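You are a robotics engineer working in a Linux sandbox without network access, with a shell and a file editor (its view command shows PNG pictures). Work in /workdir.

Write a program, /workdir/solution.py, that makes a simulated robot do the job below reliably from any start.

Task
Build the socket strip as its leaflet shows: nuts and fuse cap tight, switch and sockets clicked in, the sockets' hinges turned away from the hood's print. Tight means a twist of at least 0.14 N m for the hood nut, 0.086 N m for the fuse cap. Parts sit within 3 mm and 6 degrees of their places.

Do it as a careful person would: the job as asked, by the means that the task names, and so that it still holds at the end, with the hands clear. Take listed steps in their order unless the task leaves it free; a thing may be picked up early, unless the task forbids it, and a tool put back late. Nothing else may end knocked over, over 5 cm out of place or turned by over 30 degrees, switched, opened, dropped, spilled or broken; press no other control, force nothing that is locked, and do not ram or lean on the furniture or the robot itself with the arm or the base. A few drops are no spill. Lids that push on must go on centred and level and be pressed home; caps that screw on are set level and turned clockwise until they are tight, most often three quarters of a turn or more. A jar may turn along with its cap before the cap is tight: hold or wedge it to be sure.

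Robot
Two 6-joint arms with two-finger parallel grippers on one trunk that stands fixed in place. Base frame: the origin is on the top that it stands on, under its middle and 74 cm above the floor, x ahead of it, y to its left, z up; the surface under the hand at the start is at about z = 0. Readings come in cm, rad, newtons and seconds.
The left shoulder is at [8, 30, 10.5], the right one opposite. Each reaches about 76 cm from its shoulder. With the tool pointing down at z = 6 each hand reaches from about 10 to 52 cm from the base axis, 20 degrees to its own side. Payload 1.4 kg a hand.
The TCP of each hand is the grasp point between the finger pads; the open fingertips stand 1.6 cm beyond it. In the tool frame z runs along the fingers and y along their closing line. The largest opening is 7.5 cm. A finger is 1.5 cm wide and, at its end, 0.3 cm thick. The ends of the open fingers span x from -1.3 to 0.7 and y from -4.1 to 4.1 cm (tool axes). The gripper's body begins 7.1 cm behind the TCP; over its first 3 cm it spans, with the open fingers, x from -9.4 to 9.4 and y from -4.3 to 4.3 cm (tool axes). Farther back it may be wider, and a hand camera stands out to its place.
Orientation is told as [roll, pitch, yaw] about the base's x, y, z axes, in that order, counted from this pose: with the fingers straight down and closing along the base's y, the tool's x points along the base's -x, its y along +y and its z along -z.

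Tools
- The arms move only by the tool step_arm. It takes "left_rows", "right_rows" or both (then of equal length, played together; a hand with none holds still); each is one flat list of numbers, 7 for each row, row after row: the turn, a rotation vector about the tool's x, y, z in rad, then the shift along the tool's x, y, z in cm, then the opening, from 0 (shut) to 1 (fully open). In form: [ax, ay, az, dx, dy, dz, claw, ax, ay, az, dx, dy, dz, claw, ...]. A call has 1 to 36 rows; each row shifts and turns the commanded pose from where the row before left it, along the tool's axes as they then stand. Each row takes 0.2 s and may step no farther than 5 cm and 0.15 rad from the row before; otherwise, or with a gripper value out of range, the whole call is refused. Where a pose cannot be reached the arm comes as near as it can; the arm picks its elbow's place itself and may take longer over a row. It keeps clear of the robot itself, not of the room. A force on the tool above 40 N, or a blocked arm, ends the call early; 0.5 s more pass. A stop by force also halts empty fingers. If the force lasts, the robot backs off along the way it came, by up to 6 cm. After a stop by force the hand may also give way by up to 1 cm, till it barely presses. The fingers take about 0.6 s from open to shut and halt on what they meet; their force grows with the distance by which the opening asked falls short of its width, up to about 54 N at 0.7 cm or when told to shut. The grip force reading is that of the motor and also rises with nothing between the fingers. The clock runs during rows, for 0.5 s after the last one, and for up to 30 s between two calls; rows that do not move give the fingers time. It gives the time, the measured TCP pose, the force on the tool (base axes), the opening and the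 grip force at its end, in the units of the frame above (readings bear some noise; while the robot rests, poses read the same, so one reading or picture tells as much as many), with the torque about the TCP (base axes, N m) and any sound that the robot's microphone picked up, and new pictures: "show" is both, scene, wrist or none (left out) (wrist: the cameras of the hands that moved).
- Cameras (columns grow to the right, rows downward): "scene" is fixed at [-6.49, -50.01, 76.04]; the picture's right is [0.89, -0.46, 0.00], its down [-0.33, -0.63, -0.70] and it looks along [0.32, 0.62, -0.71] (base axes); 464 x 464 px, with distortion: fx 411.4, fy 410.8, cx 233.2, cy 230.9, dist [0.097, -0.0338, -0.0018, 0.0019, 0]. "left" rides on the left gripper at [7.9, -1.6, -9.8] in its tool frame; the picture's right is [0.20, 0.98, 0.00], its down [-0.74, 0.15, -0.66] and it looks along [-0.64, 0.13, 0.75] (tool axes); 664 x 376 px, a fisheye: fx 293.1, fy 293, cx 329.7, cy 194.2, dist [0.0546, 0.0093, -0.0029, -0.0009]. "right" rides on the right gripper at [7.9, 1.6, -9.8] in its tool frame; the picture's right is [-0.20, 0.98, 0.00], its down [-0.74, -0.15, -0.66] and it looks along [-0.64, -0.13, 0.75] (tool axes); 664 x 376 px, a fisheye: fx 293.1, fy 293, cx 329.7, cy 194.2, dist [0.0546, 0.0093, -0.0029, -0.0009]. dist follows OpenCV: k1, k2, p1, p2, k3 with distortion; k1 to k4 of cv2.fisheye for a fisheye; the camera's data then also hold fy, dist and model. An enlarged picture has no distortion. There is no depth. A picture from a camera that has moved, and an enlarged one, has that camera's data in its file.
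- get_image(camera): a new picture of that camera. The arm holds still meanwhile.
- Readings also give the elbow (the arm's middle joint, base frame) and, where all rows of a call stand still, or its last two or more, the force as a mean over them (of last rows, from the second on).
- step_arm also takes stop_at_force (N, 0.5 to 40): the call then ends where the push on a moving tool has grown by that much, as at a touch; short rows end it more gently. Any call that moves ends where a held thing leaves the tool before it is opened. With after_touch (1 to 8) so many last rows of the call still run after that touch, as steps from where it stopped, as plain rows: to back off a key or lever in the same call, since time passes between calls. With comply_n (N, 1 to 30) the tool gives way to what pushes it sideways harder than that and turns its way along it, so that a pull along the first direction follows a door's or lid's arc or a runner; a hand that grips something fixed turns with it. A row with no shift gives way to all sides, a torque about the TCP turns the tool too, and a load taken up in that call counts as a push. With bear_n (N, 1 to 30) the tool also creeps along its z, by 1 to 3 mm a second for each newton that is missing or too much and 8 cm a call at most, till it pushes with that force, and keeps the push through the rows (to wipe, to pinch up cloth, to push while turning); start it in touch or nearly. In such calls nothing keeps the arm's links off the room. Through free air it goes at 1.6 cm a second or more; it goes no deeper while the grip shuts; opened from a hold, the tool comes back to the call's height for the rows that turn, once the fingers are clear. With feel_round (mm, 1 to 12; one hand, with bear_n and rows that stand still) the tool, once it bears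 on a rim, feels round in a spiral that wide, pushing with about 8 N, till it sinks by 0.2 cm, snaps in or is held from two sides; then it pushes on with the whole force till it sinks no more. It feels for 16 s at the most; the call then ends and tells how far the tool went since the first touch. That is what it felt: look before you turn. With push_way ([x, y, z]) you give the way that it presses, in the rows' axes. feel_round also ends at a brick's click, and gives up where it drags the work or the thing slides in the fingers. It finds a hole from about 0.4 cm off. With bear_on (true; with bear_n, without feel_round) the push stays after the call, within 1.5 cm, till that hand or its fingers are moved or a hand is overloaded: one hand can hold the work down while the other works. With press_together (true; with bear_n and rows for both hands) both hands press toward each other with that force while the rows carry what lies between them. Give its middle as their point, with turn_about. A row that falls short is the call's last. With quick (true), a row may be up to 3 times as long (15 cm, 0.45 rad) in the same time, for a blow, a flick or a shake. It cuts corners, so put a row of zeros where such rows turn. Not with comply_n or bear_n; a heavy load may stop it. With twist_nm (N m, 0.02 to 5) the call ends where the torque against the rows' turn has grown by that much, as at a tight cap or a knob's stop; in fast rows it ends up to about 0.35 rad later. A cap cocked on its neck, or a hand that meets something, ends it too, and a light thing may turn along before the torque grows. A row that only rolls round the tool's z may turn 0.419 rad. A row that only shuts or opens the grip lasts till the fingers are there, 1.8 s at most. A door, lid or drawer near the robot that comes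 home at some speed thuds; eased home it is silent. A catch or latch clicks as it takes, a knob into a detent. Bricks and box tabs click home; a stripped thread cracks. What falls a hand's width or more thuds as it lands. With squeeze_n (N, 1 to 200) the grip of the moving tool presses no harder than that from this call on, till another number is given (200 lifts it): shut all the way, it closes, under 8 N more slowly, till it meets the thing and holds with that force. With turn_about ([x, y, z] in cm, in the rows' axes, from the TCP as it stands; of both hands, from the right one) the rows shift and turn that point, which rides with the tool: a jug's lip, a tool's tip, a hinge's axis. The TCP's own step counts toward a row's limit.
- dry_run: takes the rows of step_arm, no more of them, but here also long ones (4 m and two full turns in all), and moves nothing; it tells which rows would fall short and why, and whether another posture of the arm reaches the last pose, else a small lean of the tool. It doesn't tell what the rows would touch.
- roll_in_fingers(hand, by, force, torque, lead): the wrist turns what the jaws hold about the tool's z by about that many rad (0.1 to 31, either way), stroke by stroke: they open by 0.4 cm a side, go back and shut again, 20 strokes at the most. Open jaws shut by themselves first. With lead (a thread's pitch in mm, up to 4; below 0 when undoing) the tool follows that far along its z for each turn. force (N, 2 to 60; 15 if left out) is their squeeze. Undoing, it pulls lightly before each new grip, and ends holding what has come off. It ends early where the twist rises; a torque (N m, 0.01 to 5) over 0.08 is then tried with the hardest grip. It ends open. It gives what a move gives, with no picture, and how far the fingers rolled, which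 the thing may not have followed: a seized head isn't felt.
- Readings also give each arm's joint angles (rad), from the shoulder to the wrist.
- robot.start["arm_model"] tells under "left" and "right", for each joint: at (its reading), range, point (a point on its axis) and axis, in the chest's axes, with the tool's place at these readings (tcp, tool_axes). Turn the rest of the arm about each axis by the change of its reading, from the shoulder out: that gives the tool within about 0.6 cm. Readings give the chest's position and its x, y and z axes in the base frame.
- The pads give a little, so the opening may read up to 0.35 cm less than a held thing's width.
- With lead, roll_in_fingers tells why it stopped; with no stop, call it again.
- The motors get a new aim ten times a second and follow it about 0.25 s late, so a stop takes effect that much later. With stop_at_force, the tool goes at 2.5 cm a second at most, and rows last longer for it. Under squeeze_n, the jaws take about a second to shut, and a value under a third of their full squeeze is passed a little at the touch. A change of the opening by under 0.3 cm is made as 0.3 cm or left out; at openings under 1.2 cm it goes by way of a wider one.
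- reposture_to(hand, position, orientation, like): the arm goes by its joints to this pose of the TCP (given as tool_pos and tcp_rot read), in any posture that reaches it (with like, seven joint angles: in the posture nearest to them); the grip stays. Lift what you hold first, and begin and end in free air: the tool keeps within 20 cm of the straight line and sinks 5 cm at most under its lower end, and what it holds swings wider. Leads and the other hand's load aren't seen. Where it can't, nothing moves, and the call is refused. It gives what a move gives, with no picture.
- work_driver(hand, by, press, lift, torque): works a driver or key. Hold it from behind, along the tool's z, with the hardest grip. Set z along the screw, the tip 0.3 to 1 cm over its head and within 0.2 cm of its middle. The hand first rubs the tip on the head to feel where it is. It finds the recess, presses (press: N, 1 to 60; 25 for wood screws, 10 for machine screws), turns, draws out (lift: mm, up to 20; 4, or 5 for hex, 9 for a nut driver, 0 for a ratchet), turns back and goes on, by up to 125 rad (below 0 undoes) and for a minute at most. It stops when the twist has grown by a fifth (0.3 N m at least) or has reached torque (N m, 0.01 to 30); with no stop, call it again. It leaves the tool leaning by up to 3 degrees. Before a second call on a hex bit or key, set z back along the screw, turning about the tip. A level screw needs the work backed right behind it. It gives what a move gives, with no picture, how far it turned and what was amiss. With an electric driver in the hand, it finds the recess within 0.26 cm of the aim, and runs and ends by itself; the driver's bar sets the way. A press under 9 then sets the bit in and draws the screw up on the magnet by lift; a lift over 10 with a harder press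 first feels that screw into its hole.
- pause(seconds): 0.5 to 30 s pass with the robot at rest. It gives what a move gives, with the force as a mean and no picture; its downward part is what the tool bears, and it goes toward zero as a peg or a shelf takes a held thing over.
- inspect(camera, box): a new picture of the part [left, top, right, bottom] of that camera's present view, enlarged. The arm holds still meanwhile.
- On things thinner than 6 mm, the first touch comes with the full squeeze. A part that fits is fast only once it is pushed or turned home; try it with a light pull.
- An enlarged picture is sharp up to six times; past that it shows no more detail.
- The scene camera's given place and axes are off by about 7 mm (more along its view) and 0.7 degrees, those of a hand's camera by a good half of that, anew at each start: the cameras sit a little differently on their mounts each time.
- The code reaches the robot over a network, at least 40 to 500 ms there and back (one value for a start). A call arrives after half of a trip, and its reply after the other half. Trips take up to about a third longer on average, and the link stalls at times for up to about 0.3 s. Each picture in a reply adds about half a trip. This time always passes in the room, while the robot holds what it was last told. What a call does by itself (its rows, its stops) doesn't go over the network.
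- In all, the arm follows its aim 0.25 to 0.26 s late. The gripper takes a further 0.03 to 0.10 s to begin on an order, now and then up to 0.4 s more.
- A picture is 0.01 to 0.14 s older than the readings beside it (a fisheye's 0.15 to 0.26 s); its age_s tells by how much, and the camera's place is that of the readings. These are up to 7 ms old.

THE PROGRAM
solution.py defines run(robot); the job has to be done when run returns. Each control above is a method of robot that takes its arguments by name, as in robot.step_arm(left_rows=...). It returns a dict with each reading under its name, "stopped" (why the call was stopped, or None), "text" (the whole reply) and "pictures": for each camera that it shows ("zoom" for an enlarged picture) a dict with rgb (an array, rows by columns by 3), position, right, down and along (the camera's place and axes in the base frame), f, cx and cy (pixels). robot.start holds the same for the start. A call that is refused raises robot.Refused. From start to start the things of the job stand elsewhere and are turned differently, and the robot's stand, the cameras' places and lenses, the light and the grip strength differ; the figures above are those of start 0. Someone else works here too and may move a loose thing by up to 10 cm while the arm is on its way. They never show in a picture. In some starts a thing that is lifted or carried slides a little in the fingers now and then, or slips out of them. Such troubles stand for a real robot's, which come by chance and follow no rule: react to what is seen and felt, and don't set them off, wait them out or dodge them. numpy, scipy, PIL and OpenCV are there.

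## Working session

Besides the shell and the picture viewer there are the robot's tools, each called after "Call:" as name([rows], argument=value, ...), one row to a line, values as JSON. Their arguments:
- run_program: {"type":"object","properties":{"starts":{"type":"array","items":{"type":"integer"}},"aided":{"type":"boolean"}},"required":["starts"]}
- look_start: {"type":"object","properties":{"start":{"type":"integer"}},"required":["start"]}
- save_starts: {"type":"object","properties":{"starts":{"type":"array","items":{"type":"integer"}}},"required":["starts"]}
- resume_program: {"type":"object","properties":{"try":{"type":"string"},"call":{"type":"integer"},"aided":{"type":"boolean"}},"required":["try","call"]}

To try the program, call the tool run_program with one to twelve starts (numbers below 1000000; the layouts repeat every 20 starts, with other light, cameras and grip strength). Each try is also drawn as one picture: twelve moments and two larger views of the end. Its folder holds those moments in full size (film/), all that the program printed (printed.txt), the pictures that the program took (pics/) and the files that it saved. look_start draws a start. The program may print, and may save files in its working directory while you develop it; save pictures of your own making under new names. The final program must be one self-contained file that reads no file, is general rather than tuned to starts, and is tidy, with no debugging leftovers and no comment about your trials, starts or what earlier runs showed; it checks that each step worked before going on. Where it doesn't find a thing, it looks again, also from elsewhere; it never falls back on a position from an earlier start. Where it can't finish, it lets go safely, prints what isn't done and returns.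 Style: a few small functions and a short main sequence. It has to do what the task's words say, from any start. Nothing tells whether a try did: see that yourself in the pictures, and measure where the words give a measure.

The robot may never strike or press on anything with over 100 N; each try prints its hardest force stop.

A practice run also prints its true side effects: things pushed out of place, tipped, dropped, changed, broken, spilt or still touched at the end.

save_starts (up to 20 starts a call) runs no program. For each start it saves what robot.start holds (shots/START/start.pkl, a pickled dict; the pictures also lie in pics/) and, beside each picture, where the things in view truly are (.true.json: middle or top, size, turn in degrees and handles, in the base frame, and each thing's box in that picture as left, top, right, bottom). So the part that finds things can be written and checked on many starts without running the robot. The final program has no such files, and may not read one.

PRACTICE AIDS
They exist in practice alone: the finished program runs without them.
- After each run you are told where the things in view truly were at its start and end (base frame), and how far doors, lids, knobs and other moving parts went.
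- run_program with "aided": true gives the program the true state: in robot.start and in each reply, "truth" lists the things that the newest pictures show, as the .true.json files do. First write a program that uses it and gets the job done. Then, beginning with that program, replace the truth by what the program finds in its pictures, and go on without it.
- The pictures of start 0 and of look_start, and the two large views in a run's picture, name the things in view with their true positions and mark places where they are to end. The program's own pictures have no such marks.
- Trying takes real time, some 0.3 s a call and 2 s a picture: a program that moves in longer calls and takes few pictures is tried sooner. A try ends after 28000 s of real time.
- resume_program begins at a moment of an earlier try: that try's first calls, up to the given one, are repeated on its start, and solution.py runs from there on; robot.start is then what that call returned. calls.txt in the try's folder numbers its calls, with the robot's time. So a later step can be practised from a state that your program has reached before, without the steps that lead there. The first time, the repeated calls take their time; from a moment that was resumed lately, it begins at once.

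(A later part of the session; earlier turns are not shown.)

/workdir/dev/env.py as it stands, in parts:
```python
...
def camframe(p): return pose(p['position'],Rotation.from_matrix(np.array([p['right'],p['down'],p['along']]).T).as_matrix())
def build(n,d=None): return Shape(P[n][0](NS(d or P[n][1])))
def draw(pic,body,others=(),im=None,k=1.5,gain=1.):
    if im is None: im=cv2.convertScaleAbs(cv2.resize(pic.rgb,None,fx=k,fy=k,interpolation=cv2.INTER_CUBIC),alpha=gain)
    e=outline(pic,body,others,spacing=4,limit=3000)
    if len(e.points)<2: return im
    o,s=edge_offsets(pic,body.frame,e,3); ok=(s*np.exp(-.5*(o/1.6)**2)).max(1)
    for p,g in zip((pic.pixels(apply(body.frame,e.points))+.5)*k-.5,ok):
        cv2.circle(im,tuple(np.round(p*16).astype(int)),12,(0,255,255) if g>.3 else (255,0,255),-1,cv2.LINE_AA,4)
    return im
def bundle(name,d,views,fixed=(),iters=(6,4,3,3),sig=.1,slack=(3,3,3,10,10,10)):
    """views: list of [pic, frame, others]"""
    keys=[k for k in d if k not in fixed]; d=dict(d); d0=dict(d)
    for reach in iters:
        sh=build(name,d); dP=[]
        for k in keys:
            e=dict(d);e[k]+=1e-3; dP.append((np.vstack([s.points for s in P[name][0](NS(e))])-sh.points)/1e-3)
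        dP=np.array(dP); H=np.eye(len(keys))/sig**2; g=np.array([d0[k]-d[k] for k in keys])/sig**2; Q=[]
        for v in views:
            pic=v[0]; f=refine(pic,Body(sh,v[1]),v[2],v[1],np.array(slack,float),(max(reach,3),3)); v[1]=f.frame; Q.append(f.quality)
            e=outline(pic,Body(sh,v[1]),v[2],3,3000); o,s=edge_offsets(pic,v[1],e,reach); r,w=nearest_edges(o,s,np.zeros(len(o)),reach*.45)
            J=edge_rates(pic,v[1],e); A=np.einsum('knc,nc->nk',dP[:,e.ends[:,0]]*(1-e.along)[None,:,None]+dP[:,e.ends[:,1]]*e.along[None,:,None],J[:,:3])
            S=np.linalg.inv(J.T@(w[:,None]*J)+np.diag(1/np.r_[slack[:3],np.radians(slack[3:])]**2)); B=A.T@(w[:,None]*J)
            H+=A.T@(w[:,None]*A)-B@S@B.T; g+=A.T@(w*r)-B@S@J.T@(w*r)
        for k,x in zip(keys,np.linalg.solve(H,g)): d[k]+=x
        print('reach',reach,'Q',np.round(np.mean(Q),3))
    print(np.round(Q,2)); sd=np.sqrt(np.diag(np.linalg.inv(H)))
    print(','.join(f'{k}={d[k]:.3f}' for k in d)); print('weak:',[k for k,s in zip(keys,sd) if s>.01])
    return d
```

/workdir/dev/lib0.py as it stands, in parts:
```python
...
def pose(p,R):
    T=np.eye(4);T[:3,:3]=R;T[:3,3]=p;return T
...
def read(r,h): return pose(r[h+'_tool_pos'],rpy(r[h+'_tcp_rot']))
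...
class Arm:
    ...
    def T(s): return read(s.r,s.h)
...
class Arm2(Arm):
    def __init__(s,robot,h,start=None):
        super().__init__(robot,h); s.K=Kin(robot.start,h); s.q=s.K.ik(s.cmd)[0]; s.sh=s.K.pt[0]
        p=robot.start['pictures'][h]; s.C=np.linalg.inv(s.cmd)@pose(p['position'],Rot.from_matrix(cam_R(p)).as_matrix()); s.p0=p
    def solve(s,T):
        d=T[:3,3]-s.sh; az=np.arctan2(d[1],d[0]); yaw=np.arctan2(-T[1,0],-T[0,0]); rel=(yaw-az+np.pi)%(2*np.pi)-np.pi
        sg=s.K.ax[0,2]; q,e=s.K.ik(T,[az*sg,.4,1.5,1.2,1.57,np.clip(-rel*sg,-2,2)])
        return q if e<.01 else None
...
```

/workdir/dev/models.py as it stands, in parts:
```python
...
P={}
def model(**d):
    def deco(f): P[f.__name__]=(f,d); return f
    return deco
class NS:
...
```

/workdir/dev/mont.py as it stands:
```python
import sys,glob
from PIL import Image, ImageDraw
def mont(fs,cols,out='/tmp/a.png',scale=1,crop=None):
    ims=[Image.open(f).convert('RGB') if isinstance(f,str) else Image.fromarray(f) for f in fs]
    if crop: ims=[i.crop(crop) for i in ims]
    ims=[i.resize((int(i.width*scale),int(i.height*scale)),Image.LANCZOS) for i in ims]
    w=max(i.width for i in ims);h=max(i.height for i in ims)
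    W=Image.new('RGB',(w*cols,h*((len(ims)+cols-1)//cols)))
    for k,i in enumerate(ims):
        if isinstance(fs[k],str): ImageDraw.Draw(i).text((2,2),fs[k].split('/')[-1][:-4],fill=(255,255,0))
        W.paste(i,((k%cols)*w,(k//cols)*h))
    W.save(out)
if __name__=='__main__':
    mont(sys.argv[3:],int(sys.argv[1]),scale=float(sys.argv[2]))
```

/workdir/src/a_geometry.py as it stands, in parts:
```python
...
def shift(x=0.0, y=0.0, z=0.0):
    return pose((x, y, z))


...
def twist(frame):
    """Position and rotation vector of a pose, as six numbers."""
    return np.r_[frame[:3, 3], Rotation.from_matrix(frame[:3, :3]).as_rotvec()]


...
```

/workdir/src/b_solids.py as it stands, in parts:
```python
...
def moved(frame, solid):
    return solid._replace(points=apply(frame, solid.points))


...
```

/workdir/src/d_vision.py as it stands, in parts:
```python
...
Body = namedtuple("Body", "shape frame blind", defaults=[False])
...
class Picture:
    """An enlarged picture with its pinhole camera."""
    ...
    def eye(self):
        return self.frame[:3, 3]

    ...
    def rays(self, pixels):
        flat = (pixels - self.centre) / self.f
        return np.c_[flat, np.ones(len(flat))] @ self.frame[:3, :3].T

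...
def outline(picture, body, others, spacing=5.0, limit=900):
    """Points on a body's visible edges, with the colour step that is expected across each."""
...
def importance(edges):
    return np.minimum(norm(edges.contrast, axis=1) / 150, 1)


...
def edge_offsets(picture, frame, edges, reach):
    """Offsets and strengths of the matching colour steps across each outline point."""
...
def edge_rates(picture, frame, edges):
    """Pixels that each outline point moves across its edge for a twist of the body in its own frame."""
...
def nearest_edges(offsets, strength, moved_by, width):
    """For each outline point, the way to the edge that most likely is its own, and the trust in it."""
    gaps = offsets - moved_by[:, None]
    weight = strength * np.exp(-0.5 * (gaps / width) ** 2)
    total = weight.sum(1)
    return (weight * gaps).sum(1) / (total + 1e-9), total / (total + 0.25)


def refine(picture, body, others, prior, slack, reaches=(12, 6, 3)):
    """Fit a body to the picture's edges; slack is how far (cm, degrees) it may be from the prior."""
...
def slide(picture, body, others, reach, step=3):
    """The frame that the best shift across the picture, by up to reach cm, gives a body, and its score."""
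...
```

View /tmp/a.png

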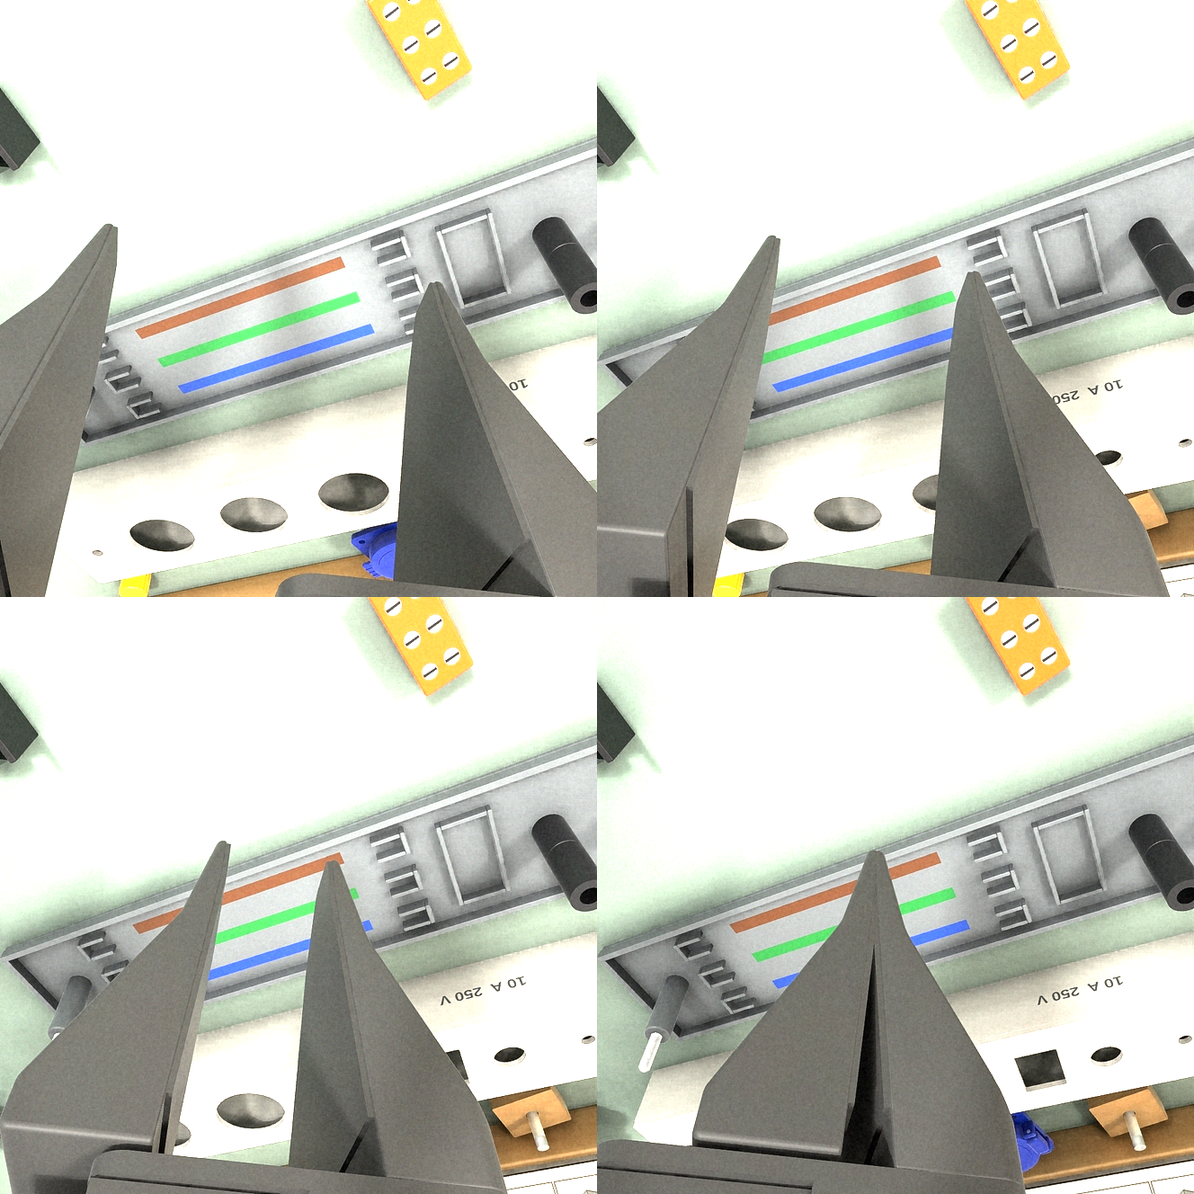

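View /tmp/b.png

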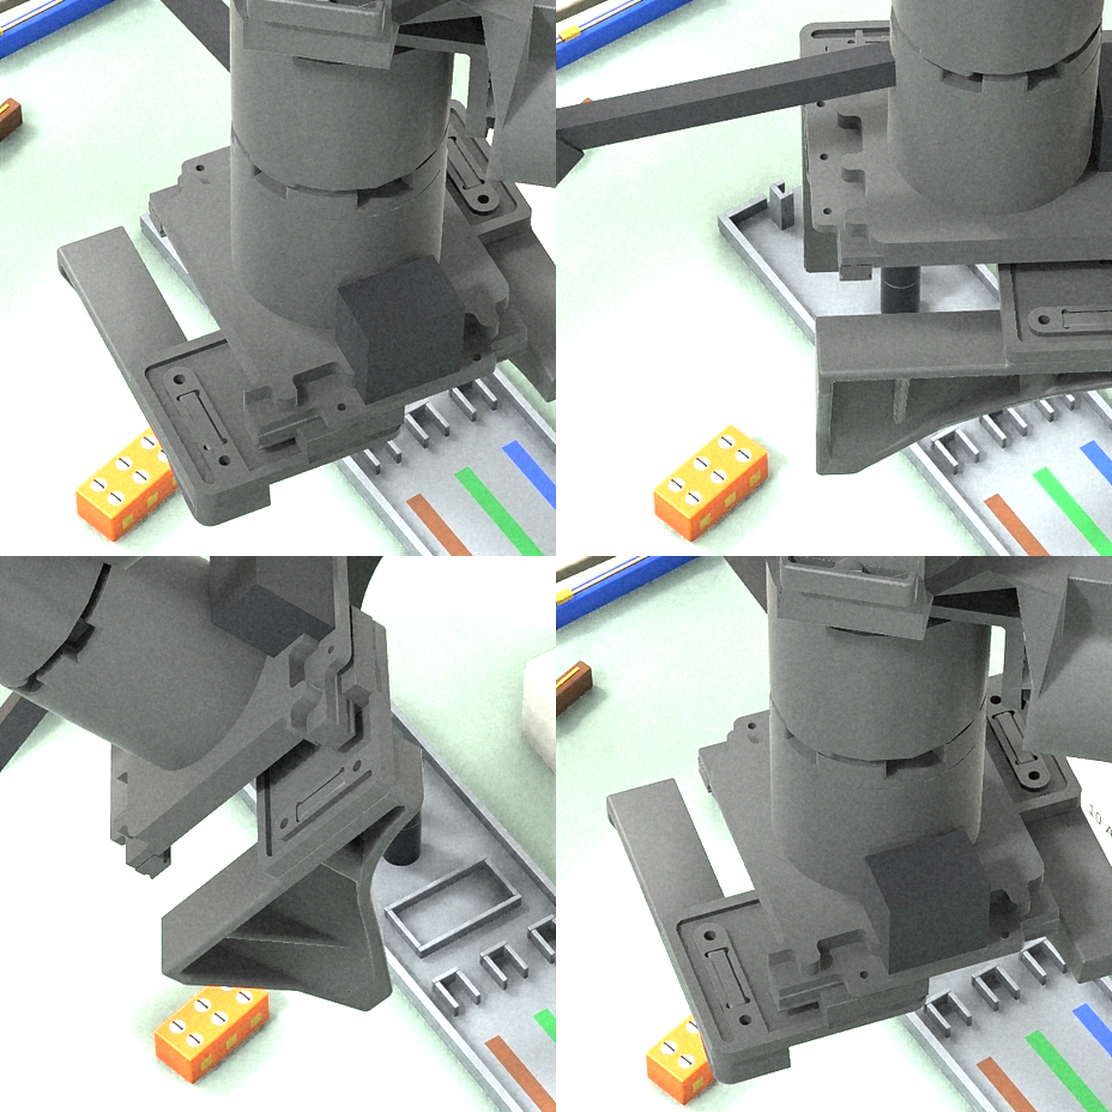

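```bash
cd /workdir && cat > /tmp/t1.py <<'E'
exec(open('/workdir/dev/env.py').read())
import lib0
D=pickle.load(open('runs/008_start1/log.pkl','rb'));L=D['log']
ims=[]
for i,(u,v) in ((12,(120,290)),(12,(490,350)),(14,(250,310)),(14,(372,330)),(15,(312,320)),(13,(195,300))):
    im=cv2.convertScaleAbs(L[i]['p']['rgb'],alpha=2.2)[v-50:v+70,u-50:u+50]
    im=cv2.resize(im,None,fx=4,fy=4,interpolation=cv2.INTER_CUBIC)
    for a in range(0,100,10): cv2.putText(im,str(u-50+a),(a*4,10),0,.3,(255,0,0)); im[12:18,a*4+2]=(255,0,0)
    for a in range(0,120,10): cv2.putText(im,str(v-50+a),(0,a*4+5),0,.3,(255,0,0)); im[a*4+2,20:28]=(255,0,0)
    ims.append(im)
mont(ims,3)
print(inv(lib0.read(L[12]['r'],'left'))@camframe(L[12]['p']))
for h in ('left','right'): print(inv(lib0.read(D['start'],h))@camframe(D['start']['pictures'][h]))
E
python3 /tmp/t1.py
```

```text
[[ 0.201 -0.74  -0.642  7.898]
 [ 0.98   0.151  0.133 -1.743]
 [-0.001 -0.656  0.755 -9.692]
 [ 0.     0.     0.     1.   ]]
[[ 0.201 -0.74  -0.642  7.942]
 [ 0.98   0.151  0.133 -1.711]
 [-0.001 -0.656  0.755 -9.655]
 [ 0.     0.     0.     1.   ]]
[[-0.204 -0.738 -0.643  7.845]
 [ 0.979 -0.154 -0.134  1.627]
 [-0.    -0.657  0.754 -9.668]
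 [ 0.     0.     0.     1.   ]]
```

View /tmp/a.png

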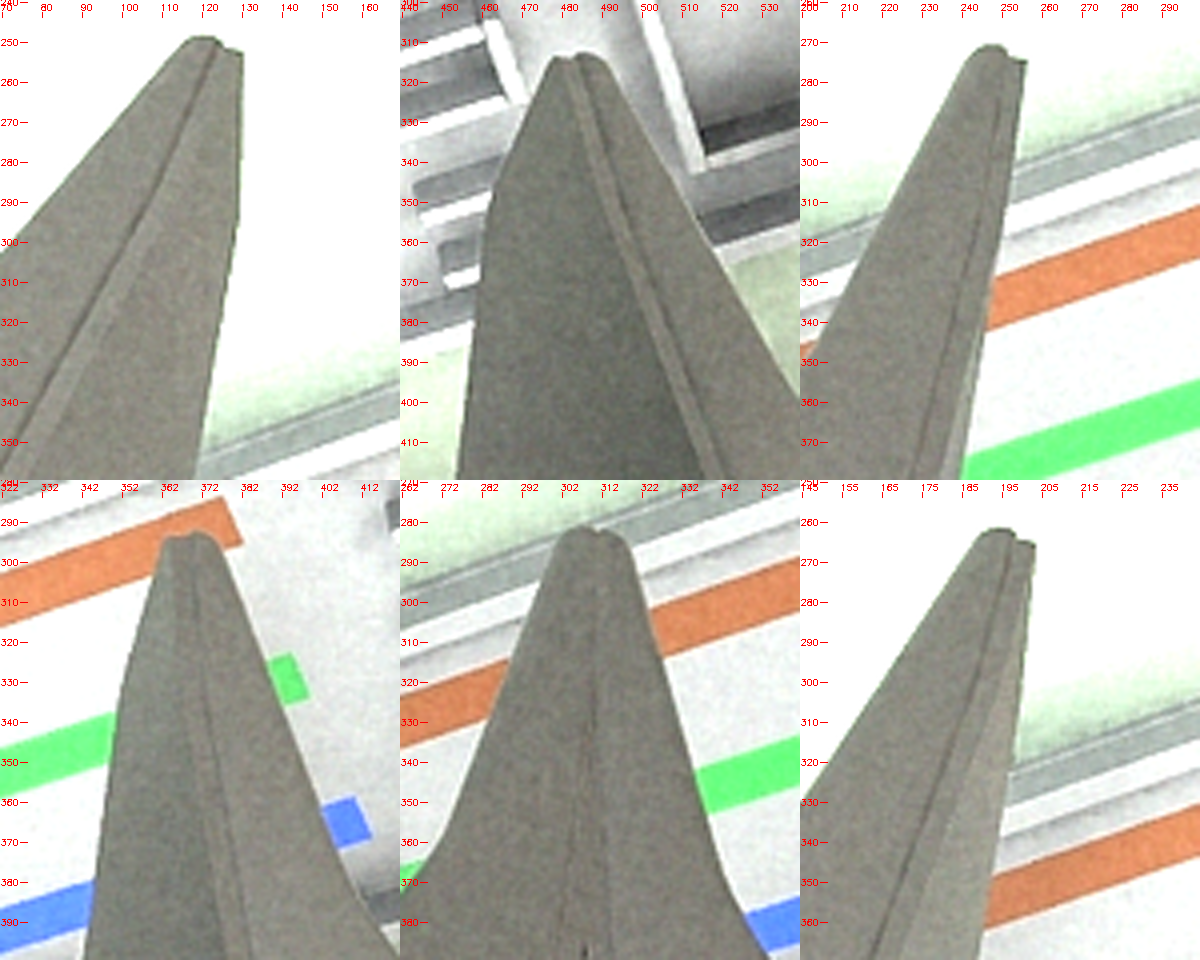

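```bash
cd /workdir && cat > /tmp/t1.py <<'E'
exec(open('/workdir/dev/env.py').read())
import lib0
D=pickle.load(open('runs/008_start1/log.pkl','rb'));L=D['log']
C=inv(lib0.read(L[12]['r'],'left'))@camframe(L[12]['p'])
pic=Picture(L[12]['p'],C)
W={12:7.5,13:4.5,14:2.25,15:0}
def tri(obs):
    A=[];b=[]
    for i,s,uv in obs:
        d=pic.rays(np.array([uv],float))[0];d/=norm(d);o=pic.eye-[0,s*W[i]/2,0];Pm=np.eye(3)-np.outer(d,d);A.append(Pm);b.append(Pm@o)
    A=np.vstack(A);b=np.hstack(b);x=np.linalg.lstsq(A,b,rcond=None)[0];return x,np.abs(A@x-b).max()
print(tri([(12,-1,(130,252)),(13,-1,(203,265)),(14,-1,(256,274.5))]))
print(tri([(12,1,(478.5,314)),(14,1,(362,293.5))]))
print(tri([(12,-1,(130,252)),(13,-1,(203,265)),(14,-1,(256,274.5)),(12,1,(478.5,314)),(14,1,(362,293.5))]))
print('tip',tri([(12,-1,(120,248.5)),(13,-1,(194.5,261.5)),(14,-1,(247.5,270.5)),(15,-1,(304,281))]))
print('tip',tri([(12,1,(485.5,312.5)),(14,1,(369.5,292)),(15,1,(312.5,282))]))
print('knee',tri([(12,1,(462,352)),(14,1,(350.5,332)),(12,-1,(129,290))]))
E
python3 /tmp/t1.py
```

```text
(array([ 0.014, -0.482,  2.609]), np.float64(0.006211957493196252))
(array([ 0.086, -0.451,  2.45 ]), np.float64(0.0032823948005237247))
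(array([ 0.113, -0.463,  2.436]), np.float64(0.022335302561565518))
tip (array([ 0.241, -0.635,  2.326]), np.float64(0.036781138874570685))
tip (array([ 0.331, -0.412,  2.179]), np.float64(0.050480587691165035))
knee (array([-0.924, -0.466,  2.444]), np.float64(0.07266281203832636))
```

```bash
cd /workdir && cat >> dev/models.py <<'E'
OPEN=[7.5]
DARK=(52,51,48)
@model(zt=1.6,a0=.5,b0=-.62,t0=.22,i0=.0,z1=-.7,a1=.6,b1=-1.7,t1=.65,z2=-5.,a2=.65,b2=-4.5,t2=2.3,i2=.2,mx=-.3,my=-.46,mz=.8,rx=0.,ry=0.,rz=0.)
def fingers(d):
    s=[]; F=pose((d.mx,d.my,d.mz),np.array((d.rx,d.ry,d.rz))*.1)
    lv=[(d.zt,d.a0,d.b0,0,d.t0),(d.z1,d.a1,d.b1,d.i0,d.t1),(d.z2,d.a2,d.b2,d.i2,d.t2)]
    for k in (-1,1):
        for pair in (lv[:2],lv[1:]):
            s.append(moved(F,Solid(np.array([(x,k*(OPEN[0]/2+y),z) for z,a,b,i,t in pair for x,y in ((a,i),(a,t),(b,i),(b,i+.25))]),DARK)))
    return s
E
cat > /tmp/t1.py <<'E'
exec(open('/workdir/dev/env.py').read())
import lib0
D=pickle.load(open('runs/008_start1/log.pkl','rb'));L=D['log']
C=inv(lib0.read(L[12]['r'],'left'))@camframe(L[12]['p'])
W={12:7.5,13:4.5,14:2.25,15:0}
def ffit(views,d,fixed,iters=(25,15,8,5,3,3),sig=1.):
    name='fingers';keys=[k for k in d if k not in fixed]; d=dict(d); d0=dict(d)
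    for reach in iters:
        H=np.eye(len(keys))/sig**2; g=np.array([d0[k]-d[k] for k in keys])/sig**2
        for pic,w in views:
            OPEN[0]=w; sh=build(name,d); dP=[]
            for k in keys:
                e=dict(d);e[k]+=1e-3; dP.append((np.vstack([s.points for s in P[name][0](NS(e))])-sh.points)/1e-3)
            dP=np.array(dP); I=np.eye(4)
            e=outline(pic,Body(sh,I),[],3,3000); o,s=edge_offsets(pic,I,e,reach); r,w=nearest_edges(o,s,np.zeros(len(o)),reach*.45); w=w*importance(e)**2
            J=edge_rates(pic,I,e); A=np.einsum('knc,nc->nk',dP[:,e.ends[:,0]]*(1-e.along)[None,:,None]+dP[:,e.ends[:,1]]*e.along[None,:,None],J[:,:3])
            H+=A.T@(w[:,None]*A); g+=A.T@(w*r)
        for k,x in zip(keys,np.linalg.solve(H,g)): d[k]+=x
    print(','.join(f'{k}={d[k]:.3f}' for k in d)); print(dict(zip(keys,np.round(np.sqrt(np.diag(np.linalg.inv(H))),3).tolist())))
    return d
V=[(Picture(L[i]['p'],C),W[i]) for i in W]
d=P['fingers'][1]
d=ffit(V,d,('zt','b0','z2','rx','ry','rz'),iters=(40,25,15,8,5,3,3,3),sig=.3)
ims=[]
for pic,w in V:
    OPEN[0]=w; ims.append(draw(pic,Body(build('fingers',d),np.eye(4)),k=1,gain=1.5))
mont(ims,2)
E
python3 /tmp/t1.py
```

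```text
zt=1.600,a0=0.507,b0=-0.620,t0=0.310,i0=0.066,z1=-0.787,a1=0.402,b1=-2.803,t1=0.770,z2=-5.000,a2=0.716,b2=-6.706,t2=2.138,i2=0.379,mx=-0.440,my=-0.453,mz=0.960,rx=0.000,ry=0.000,rz=0.000
{'a0': 0.022, 't0': 0.005, 'i0': 0.003, 'z1': 0.019, 'a1': 0.021, 'b1': 0.03, 't1': 0.007, 'a2': 0.023, 'b2': 0.048, 't2': 0.006, 'i2': 0.007, 'mx': 0.019, 'my': 0.001, 'mz': 0.008}
```

View /tmp/a.png

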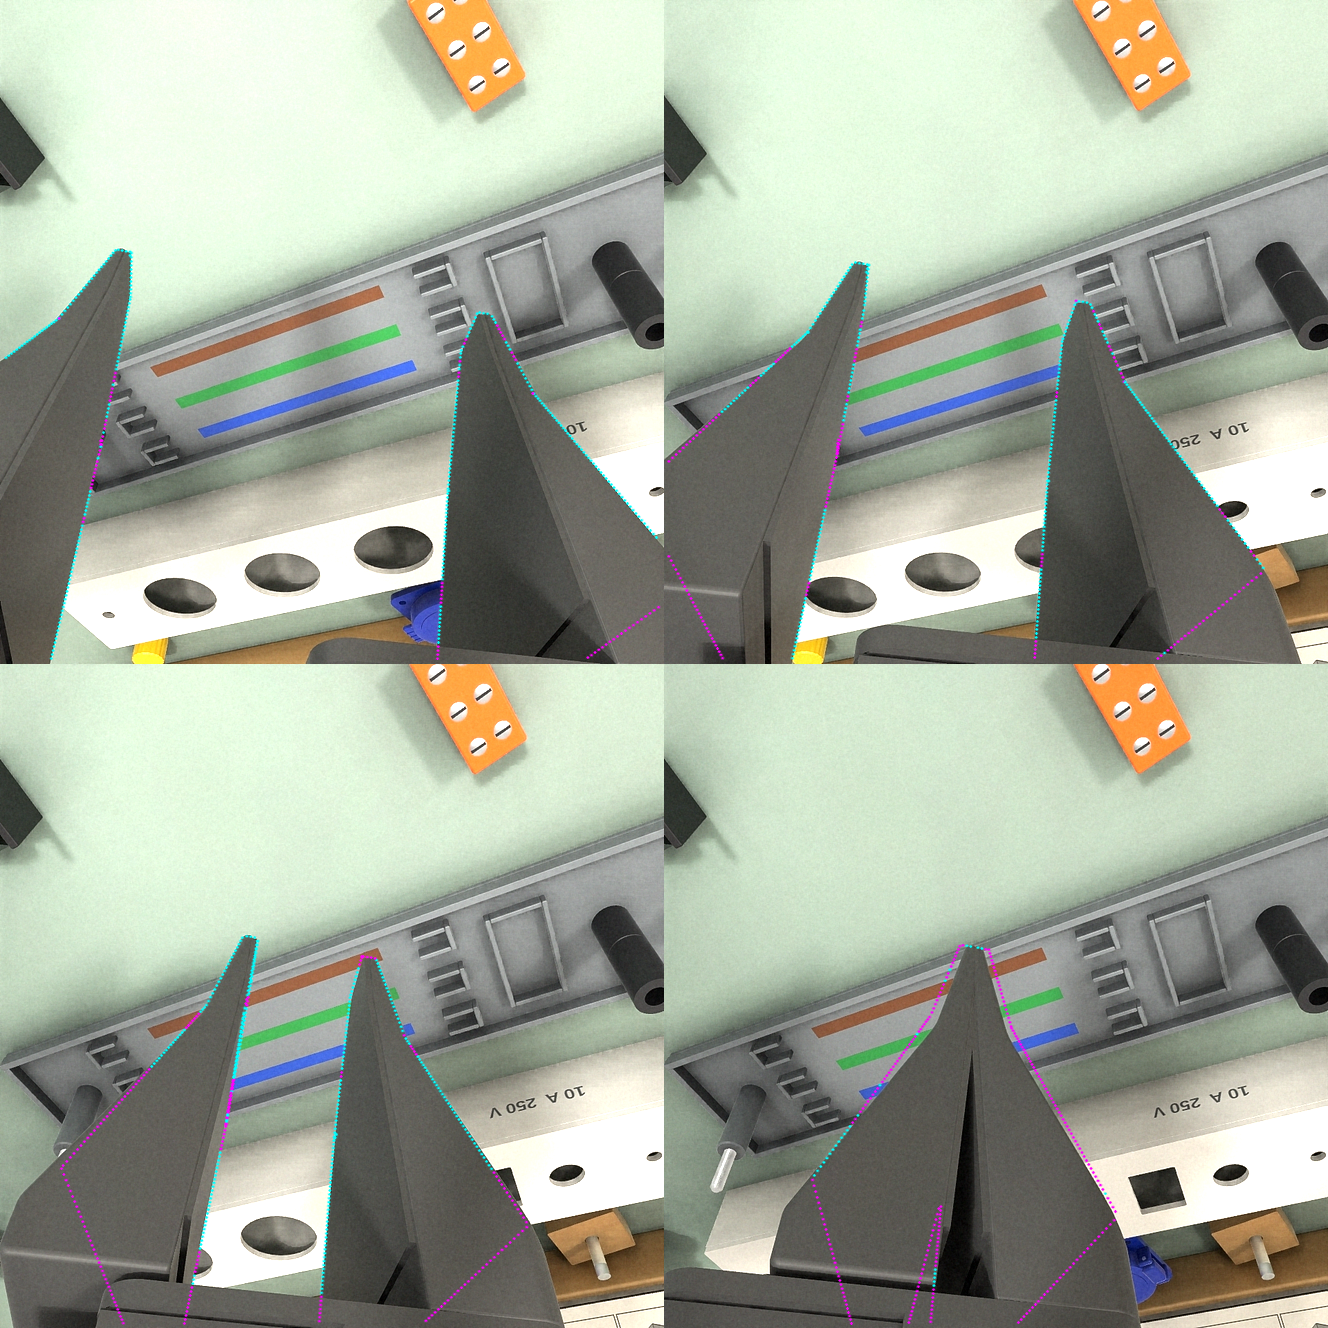

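```bash
cd /workdir && cat >> dev/env.py <<'E'
def pinhole(p,f=500.,size=664):
    u,v=np.meshgrid(np.arange(size)-size/2,np.arange(size)-size/2); X=np.stack([u/f,v/f,np.ones_like(u)],-1).reshape(1,-1,3)
    K=np.array([[p['f'],0,p['cx']],[0,p.get('fy',p['f']),p['cy']],[0,0,1.]])
    uv=cv2.fisheye.projectPoints(X,np.zeros(3),np.zeros(3),K,np.array(p['dist'],float))[0].reshape(size,size,2).astype(np.float32)
    return dict(p,rgb=cv2.remap(p['rgb'],uv,None,cv2.INTER_CUBIC),f=f,cx=size/2,cy=size/2)
def ffit(views,d,fixed,iters=(25,15,8,5,3,3),sig=1.):
    name='fingers';keys=[k for k in d if k not in fixed]; d=dict(d); d0=dict(d)
    for reach in iters:
        H=np.eye(len(keys))/sig**2; g=np.array([d0[k]-d[k] for k in keys])/sig**2
        for pic,w in views:
            OPEN[0]=w; sh=build(name,d); dP=[]
            for k in keys:
                e=dict(d);e[k]+=1e-3; dP.append((np.vstack([s.points for s in P[name][0](NS(e))])-sh.points)/1e-3)
            dP=np.array(dP); I=np.eye(4)
            e=outline(pic,Body(sh,I),[],3,3000); o,s=edge_offsets(pic,I,e,reach); r,w=nearest_edges(o,s,np.zeros(len(o)),reach*.45); w=w*importance(e)**2
            J=edge_rates(pic,I,e); A=np.einsum('knc,nc->nk',dP[:,e.ends[:,0]]*(1-e.along)[None,:,None]+dP[:,e.ends[:,1]]*e.along[None,:,None],J[:,:3])
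            H+=A.T@(w[:,None]*A); g+=A.T@(w*r)
        for k,x in zip(keys,np.linalg.solve(H,g)): d[k]+=x
    print(','.join(f'{k}={d[k]:.3f}' for k in d)); print(dict(zip(keys,np.round(np.sqrt(np.diag(np.linalg.inv(H))),3).tolist())))
    return d
E
cat > /tmp/t1.py <<'E'
exec(open('/workdir/dev/env.py').read())
import lib0
D=pickle.load(open('runs/008_start1/log.pkl','rb'));L=D['log']
C=inv(lib0.read(L[12]['r'],'left'))@camframe(L[12]['p'])
W={12:7.5,13:4.5,14:2.25}
V=[(Picture(L[i]['p'],C),W[i]) for i in W]
d=P['fingers'][1]
d=ffit(V,d,('zt','a0','z2','rx','ry','rz'),iters=(40,25,15,8,5,3,3,3),sig=.3)
d.update(mx=0,my=0,mz=0); OPEN[0]=7.5; sh=build('fingers',d)
out={}
for s in range(20):
    S=pickle.load(open(f'shots/{s}/start.pkl','rb'))
    for h in ('left','right'):
        p=S['pictures'][h]; C=inv(lib0.read(S,h))@camframe(p); pic=Picture(pinhole(p),C)
        sc,F=slide(pic,Body(sh,shift(-.2,0,.4)),[],1.2)
        f=refine(pic,Body(sh,F),[],F,np.array([1,1,1,.3,.3,.3]),(12,8,5,3))
        print(s,h,C[:3,3],twist(f.frame),round(f.quality,2),S[h+'_gripper_width']); out.setdefault(h,[]).append(np.r_[C[:3,3],twist(f.frame)[:3],(inv(f.frame)@C)[:3,3]])
for h in out: print(h,np.median(out[h],0),np.std(out[h],0))
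E
python3 /tmp/t1.py
```

```text
zt=1.600,a0=0.500,b0=-0.445,t0=0.332,i0=0.055,z1=-0.825,a1=0.437,b1=-2.675,t1=0.757,z2=-5.000,a2=0.650,b2=-6.652,t2=2.237,i2=0.387,mx=-0.490,my=-0.453,mz=1.054,rx=0.000,ry=0.000,rz=0.000
{'b0': 0.024, 't0': 0.005, 'i0': 0.003, 'z1': 0.02, 'a1': 0.014, 'b1': 0.021, 't1': 0.007, 'a2': 0.012, 'b2': 0.048, 't2': 0.01, 'i2': 0.008, 'mx': 0.008, 'my': 0.001, 'mz': 0.01}
0 left [ 7.751 -1.683 -9.704] [-0.075  0.426  0.145 -0.003  0.003 -0.003] 0.55 7.5
0 right [ 7.832  1.668 -9.68 ] [ 0.085 -0.119  0.901  0.006  0.002  0.004] 0.54 7.5
1 left [ 7.942 -1.711 -9.655] [-0.412 -0.45   1.049 -0.001  0.002  0.002] 0.47 7.5
1 right [ 7.845  1.627 -9.668] [0.113 0.255 0.245 0.006 0.004 0.003] 0.55 7.5
2 left [ 7.964 -1.643 -9.696] [ 0.015  0.018  0.384 -0.002 -0.002 -0.001] 0.54 7.5
2 right [ 7.861  1.615 -9.673] [-0.162 -0.574  0.851  0.002 -0.006  0.006] 0.53 7.5
3 left [ 7.818 -1.698 -9.708] [ 0.402 -0.592  0.24   0.001  0.006  0.002] 0.52 7.51
3 right [ 7.83   1.623 -9.718] [ 0.252  0.413  0.063 -0.012 -0.01  -0.006] 0.37 7.51
4 left [ 7.82  -1.513 -9.705] [ 0.567 -0.462  0.806 -0.     0.005 -0.003] 0.22 7.5
4 right [ 7.909  1.652 -9.668] [ 0.229 -0.346 -0.035 -0.001 -0.002  0.002] 0.46 7.5
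5 left [ 7.738 -1.638 -9.736] [ 0.014  0.423  0.542 -0.004 -0.001 -0.001] 0.5 7.51
5 right [ 7.831  1.612 -9.691] [ 0.09   0.497  0.229  0.005 -0.001 -0.005] 0.53 7.51
6 left [ 7.876 -1.528 -9.728] [-0.719 -0.35   0.618  0.01  -0.002 -0.001] 0.6 7.49
6 right [ 7.89   1.626 -9.705] [-0.397  0.33  -0.044  0.003 -0.002  0.   ] 0.58 7.49
7 left [ 7.728 -1.678 -9.689] [ 0.104 -0.291  0.179  0.004  0.001 -0.003] 0.56 7.5
7 right [ 7.81   1.647 -9.647] [ 0.19   0.42  -0.423 -0.007  0.003  0.002] 0.54 7.5
8 left [ 7.857 -1.515 -9.713] [-0.248 -0.249 -0.022  0.004  0.     0.004] 0.54 7.49
8 right [ 7.886  1.658 -9.706] [-0.152 -0.007 -0.091 -0.002  0.     0.007] 0.53 7.49
9 left [ 7.692 -1.588 -9.711] [-0.635  0.062  0.617 -0.     0.001 -0.001] 0.5 7.49
9 right [ 7.85   1.625 -9.66 ] [ 0.218  0.056 -0.277 -0.001 -0.002  0.002] 0.46 7.49
10 left [ 7.9   -1.743 -9.687] [-0.202  0.244  0.566  0.     0.     0.003] 0.5 7.49
10 right [ 7.809  1.603 -9.708] [-0.028  0.016 -0.216  0.003 -0.008  0.003] 0.59 7.49
11 left [ 7.878 -1.538 -9.678] [-0.36   0.536  0.307 -0.001 -0.002 -0.004] 0.53 7.49
11 right [ 7.868  1.617 -9.685] [ 0.203 -0.05  -0.426  0.009 -0.004  0.002] 0.58 7.49
12 left [ 7.796 -1.697 -9.691] [-0.161 -0.162  0.122  0.003 -0.005 -0.003] 0.58 7.5
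12 right [ 7.848  1.623 -9.679] [-0.289 -0.036 -0.042 -0.004 -0.004  0.013] 0.33 7.5
13 left [ 7.914 -1.657 -9.725] [ 0.054 -0.177 -0.331  0.001  0.003  0.002] 0.47 7.5
13 right [ 7.85   1.583 -9.727] [ 0.291 -0.182  0.566  0.002  0.003  0.01 ] 0.49 7.5
14 left [ 7.725 -1.638 -9.687] [-0.333 -0.291 -0.1   -0.004 -0.002 -0.001] 0.56 7.5
14 right [ 7.842  1.668 -9.669] [ 0.326  0.763  0.512 -0.     0.004  0.001] 0.29 7.5
15 left [ 7.896 -1.52  -9.735] [ 0.593 -0.601  0.797 -0.     0.005 -0.003] 0.26 7.5
15 right [ 7.857  1.637 -9.697] [-0.474 -0.115  0.663  0.002 -0.002  0.006] 0.53 7.5
16 left [ 7.842 -1.702 -9.695] [-0.277  0.199  0.398 -0.006 -0.005  0.004] 0.57 7.5
16 right [ 7.831  1.625 -9.663] [-0.098 -0.294  0.114  0.003 -0.002  0.005] 0.6 7.5
17 left [ 7.869 -1.788 -9.679] [-0.192 -0.17  -0.435 -0.001 -0.006  0.001] 0.57 7.49
17 right [ 7.846  1.608 -9.64 ] [ 0.29   0.018 -0.29  -0.005  0.002 -0.002] 0.39 7.49
18 left [ 7.831 -1.482 -9.685] [-0.132  0.087  0.021 -0.003  0.004 -0.001] 0.55 7.5
18 right [ 7.889  1.642 -9.669] [-0.365 -0.001  0.052 -0.005  0.003  0.008] 0.53 7.5
19 left [ 7.759 -1.747 -9.711] [-0.251 -0.56   0.201  0.002  0.    -0.003] 0.56 7.5
19 right [ 7.827  1.633 -9.677] [-0.338 -0.17   0.309  0.001 -0.001  0.004] 0.57 7.5
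left [ 7.837 -1.65  -9.7   -0.177 -0.173  0.274  8.    -1.517 -9.954] [0.076 0.089 0.02  0.336 0.344 0.372 0.317 0.34  0.367]
right [ 7.847  1.626 -9.678  0.087 -0.004  0.058  7.77   1.609 -9.743] [0.026 0.021 0.022 0.257 0.312 0.388 0.265 0.284 0.395]
```

```bash
cd /workdir && cat > /tmp/t1.py <<'E'
import pickle,numpy as np
np.set_printoptions(precision=1,suppress=True,linewidth=200)
D=pickle.load(open('runs/009_start1/log.pkl','rb'));L=D['log']
import sys; sys.path.insert(0,'dev'); import lib0
K=lib0.Kin(D['start'],'left')
print(L[0]['q'])
print('cmd-q0 | moved | cmd-q | tau')
for e in L[:36]:
    c=e['Q'][-1]; T,J=K.fk(e['q'],True); F=np.array(e['r'].get('left_mean force',e['r']['left_ft_force'])); M=np.array(e['r']['left_ft_torque'])
    tau=J[:3].T@F/100+J[3:].T@M
    print(e['tag'][:4],' '.join('%6.1f'%x for x in (c-e['q0'])*1e3),'|',' '.join('%6.1f'%x for x in (e['q']-e['q0'])*1e3),'|',' '.join('%6.1f'%x for x in (c-e['q'])*1e3),'|',' '.join('%5.2f'%x for x in -tau))
E
python3 /tmp/t1.py
```

```text
[ 0.7  0.3  1.6  1.2  1.6 -0.7]
cmd-q0 | moved | cmd-q | tau
step    6.6  -15.7   16.2   11.5   -9.7    6.8 |    2.6   -5.1   11.6    4.5   -5.0    0.6 |    4.1  -10.6    4.6    7.1   -4.6    6.2 | -0.09  0.52  1.06  0.61 -0.08  0.08
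step   12.0   20.8  -18.8  -18.2   -9.1    5.1 |    6.8   13.2  -10.2  -13.1   -3.5   -0.3 |    5.2    7.6   -8.6   -5.1   -5.6    5.4 | -0.20  0.23  0.18 -0.08  0.05 -0.04
step  -19.5  -17.7  -19.5  -12.9   -8.0   -6.6 |  -15.3   -1.6   -7.4   -5.6   -6.1   -5.3 |   -4.2  -16.1  -12.2   -7.3   -2.0   -1.3 | -0.19 -0.57 -0.58 -0.14  0.10 -0.04
step    9.2   18.9   13.5   20.7   -7.4    7.8 |    6.7    8.3    3.2   13.9   -0.4    4.7 |    2.5   10.6   10.4    6.7   -7.0    3.0 |  0.17  0.48  0.23 -0.13 -0.18  0.02
step   10.3  -17.5  -16.2  -15.5    7.7    6.2 |    5.9   -2.1   -5.2   -8.1    2.5    0.9 |    4.5  -15.4  -10.9   -7.4    5.2    5.3 |  0.32 -0.44 -0.12  0.21 -0.17  0.14
step  -12.4  -18.6   13.8   15.4   10.6    6.7 |   -6.0   -8.6    6.7    9.8    1.5    1.0 |   -6.4   -9.9    7.1    5.6    9.0    5.6 | -0.21  0.20  0.93  0.75  0.10  0.04
step   -9.4  -16.5   17.2   18.2  -11.1   12.2 |   -1.8   -3.8    9.2   12.6   -4.4    7.3 |   -7.7  -12.7    7.9    5.6   -6.7    5.0 | -0.27  0.27  1.21  0.95 -0.00  0.14
step   12.9   18.9  -13.3  -15.4   17.4   13.0 |    6.8    9.5   -5.1   -5.7   11.9    7.1 |    6.1    9.3   -8.2   -9.7    5.5    5.9 |  0.14 -0.52 -1.34 -0.90  0.00 -0.00
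step   13.8   19.6   14.2  -18.7    7.7    5.1 |   10.5    9.5    4.1   -7.8    0.9    0.6 |    3.4   10.2   10.1  -10.9    6.8    4.5 |  0.17  0.60  0.49 -0.04 -0.17  0.07
step  -15.7  -16.9   13.7   14.4  -12.4  -11.6 |   -8.6   -2.2    5.9   12.1   -7.2   -8.5 |   -7.1  -14.7    7.9    2.3   -5.2   -3.2 | -0.50  0.26  1.24  1.00  0.13  0.05
step   -9.7  -24.3   19.1  -16.0   10.6   -7.9 |   -3.2   -9.0   10.0   -6.8    7.0   -2.1 |   -6.5  -15.2    9.1   -9.2    3.7   -5.8 | -0.44  0.17  0.95  0.74  0.22  0.02
step   13.0   20.0  -14.4  -23.2    7.8    7.2 |   12.1    9.5   -4.3  -14.0    5.5    3.1 |    0.9   10.5  -10.1   -9.2    2.3    4.2 |  0.24 -0.79 -1.41 -0.71 -0.04 -0.02
step    7.7  -21.6   18.4  -16.0  -10.8    7.9 |    3.8  -10.5   12.9  -12.1   -5.7    2.5 |    3.9  -11.0    5.4   -3.9   -5.1    5.4 |  0.05  0.40  1.45  1.03 -0.16  0.15
step   -9.8   23.6  -18.4   11.9   -8.3  -12.8 |   -5.9   12.5  -10.5    9.9   -2.9   -4.7 |   -4.0   11.2   -7.8    2.0   -5.4   -8.0 | -0.12 -0.32 -1.29 -0.96  0.10 -0.14
step  -15.3  -15.7  -14.3   19.5   -9.6   12.1 |  -10.8   -2.7   -0.6   11.6   -2.3    5.3 |   -4.5  -13.0  -13.7    8.0   -7.2    6.8 | -0.16 -0.65 -0.60  0.02  0.10 -0.04
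step   -8.2   19.5  -19.3  -14.9    9.9    7.7 |   -2.7   11.6  -11.4  -13.0    7.2    6.2 |   -5.5    8.0   -7.8   -1.9    2.7    1.5 |  0.12 -0.32 -1.67 -1.31  0.08 -0.14
step    6.6  -23.6  -21.5  -15.6    9.7    6.3 |    6.4   -4.3  -21.8   -6.7    6.4    2.1 |    0.2  -19.3    0.3   -8.9    3.3    4.2 | -0.10 -0.12  0.74  0.77 -0.03  0.18
step   -8.3  -25.2   19.9  -13.7  -11.6   -6.0 |   -6.1  -14.2   15.8  -10.8   -6.3   -0.1 |   -2.2  -11.0    4.1   -2.9   -5.3   -5.9 | -0.27  0.42  1.85  1.36 -0.03  0.12
step  -17.5  -15.0  -16.5   17.4   -7.2   -8.0 |   -9.4    0.9   -8.3   16.0    0.7   -2.4 |   -8.1  -15.9   -8.2    1.4   -7.8   -5.6 |  0.11 -0.68 -0.51  0.07  0.01 -0.03
step   11.1  -20.9   21.2   17.3   11.3    7.3 |    6.7   -8.9   10.9   11.1    4.5    2.8 |    4.4  -12.1   10.2    6.2    6.8    4.5 |  0.22  0.51  1.38  0.94 -0.20  0.17
appr   -0.6  -12.6    7.7  -15.9    2.2  -19.5 |    5.6    3.6   -2.4   -2.8   -3.5  -29.5 |   -6.2  -16.2   10.1  -13.1    5.7   10.0 | -0.03  0.01  0.63  0.51 -0.01  0.08
appr   -0.9    4.5    4.5   17.4    8.2   10.5 |   -4.9   -4.4    2.6   11.8    1.8   13.2 |    4.0    8.9    2.0    5.5    6.3   -2.7 |  0.47 -0.23 -1.02 -0.72 -0.10 -0.12
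appr   12.6  -27.8   13.3    5.9    6.7   -7.5 |    9.1  -12.7    8.5   -1.6   -1.0   -0.0 |    3.5  -15.2    4.8    7.4    7.6   -7.5 | -0.22  0.60  1.42  0.92  0.05  0.05
appr  -11.7   26.1   -5.3   11.1    4.1   -8.9 |  -14.9   16.9   -6.9    1.8   -3.0   -0.8 |    3.1    9.2    1.6    9.3    7.1   -8.1 |  0.23  0.56  0.54  0.08 -0.14  0.02
appr    5.2   11.2  -20.9  -24.0   -3.5   -6.0 |    2.2    3.8   -7.4  -19.2   -9.0    1.9 |    3.0    7.4  -13.6   -4.8    5.5   -7.9 |  0.36 -0.74 -1.99 -1.32  0.01 -0.18
appr    7.5  -24.4  -12.6   15.6   11.7    4.1 |   18.1  -13.4    4.6    3.3   21.7    2.3 |  -10.6  -11.0  -17.2   12.3   -9.9    1.9 | -0.19 -0.57 -0.07  0.37  0.02  0.11
appr   -5.8   -7.7  -18.4   12.4  -13.0  -12.4 |  -10.6    8.6   -8.9    6.8   -8.7  -19.5 |    4.7  -16.2   -9.5    5.6   -4.3    7.2 | -0.05 -0.60 -0.37  0.13  0.02  0.01
appr    5.9    9.7   15.1   15.6  -11.8   13.8 |    1.0   -4.2   17.5    4.1   -5.2   19.1 |    4.9   13.9   -2.4   11.5   -6.7   -5.3 |  0.34  0.32  0.16 -0.08 -0.21 -0.05
appr   -4.7   -9.6   -0.5  -14.5    3.9   -8.7 |   -6.1    5.2   -8.9   -4.4   15.8  -13.0 |    1.4  -14.8    8.5  -10.1  -11.9    4.3 |  0.32  0.47  1.53  1.07 -0.37  0.24
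appr    4.6  -23.3    0.7   -5.1   -2.1    8.4 |    2.5   -7.1   -5.7    1.0   -6.4    2.3 |    2.1  -16.3    6.4   -6.1    4.3    6.0 | -0.11  0.63  2.12  1.47 -0.08  0.27
appr   12.3   17.5   -0.0  -13.7    3.2   -2.6 |   11.3    7.8   14.8   -8.6   -2.5    4.4 |    1.0    9.7  -14.9   -5.1    5.6   -7.0 |  0.23 -0.69 -1.88 -1.31  0.09 -0.18
appr  -22.3   -5.6  -26.8   10.8  -14.5   -2.7 |  -12.0    9.1  -14.6    6.0   -2.4    9.0 |  -10.3  -14.7  -12.2    4.8  -12.1  -11.7 | -0.32 -0.68 -0.54  0.05  0.25 -0.07
appr    5.3  -32.4    9.1   11.4   -2.2   -9.0 |    0.7  -17.6    2.5    4.4  -10.5    0.5 |    4.6  -14.8    6.7    6.9    8.3   -9.5 |  0.20  0.52  1.47  1.01 -0.16  0.11
appr  -15.4   12.8   -3.8  -17.3   22.1   -7.2 |   -8.3   -1.0    1.4  -19.0   17.0  -15.2 |   -7.2   13.7   -5.2    1.7    5.1    8.0 |  0.06  0.44  0.42  0.00 -0.09  0.02
appr    2.7   16.6   23.1    5.8   -7.5   10.7 |    5.2    5.7   23.6    7.7  -18.0    1.2 |   -2.5   10.9   -0.6   -1.9   10.5    9.5 | -0.27  0.45  0.64  0.19  0.12  0.07
appr   12.5  -12.9  -42.7   22.5   12.5   10.3 |    9.6    6.2  -29.5   13.7    7.3   18.6 |    3.0  -19.1  -13.2    8.8    5.2   -8.4 |  0.19 -0.35 -0.35 -0.04 -0.02  0.01
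```

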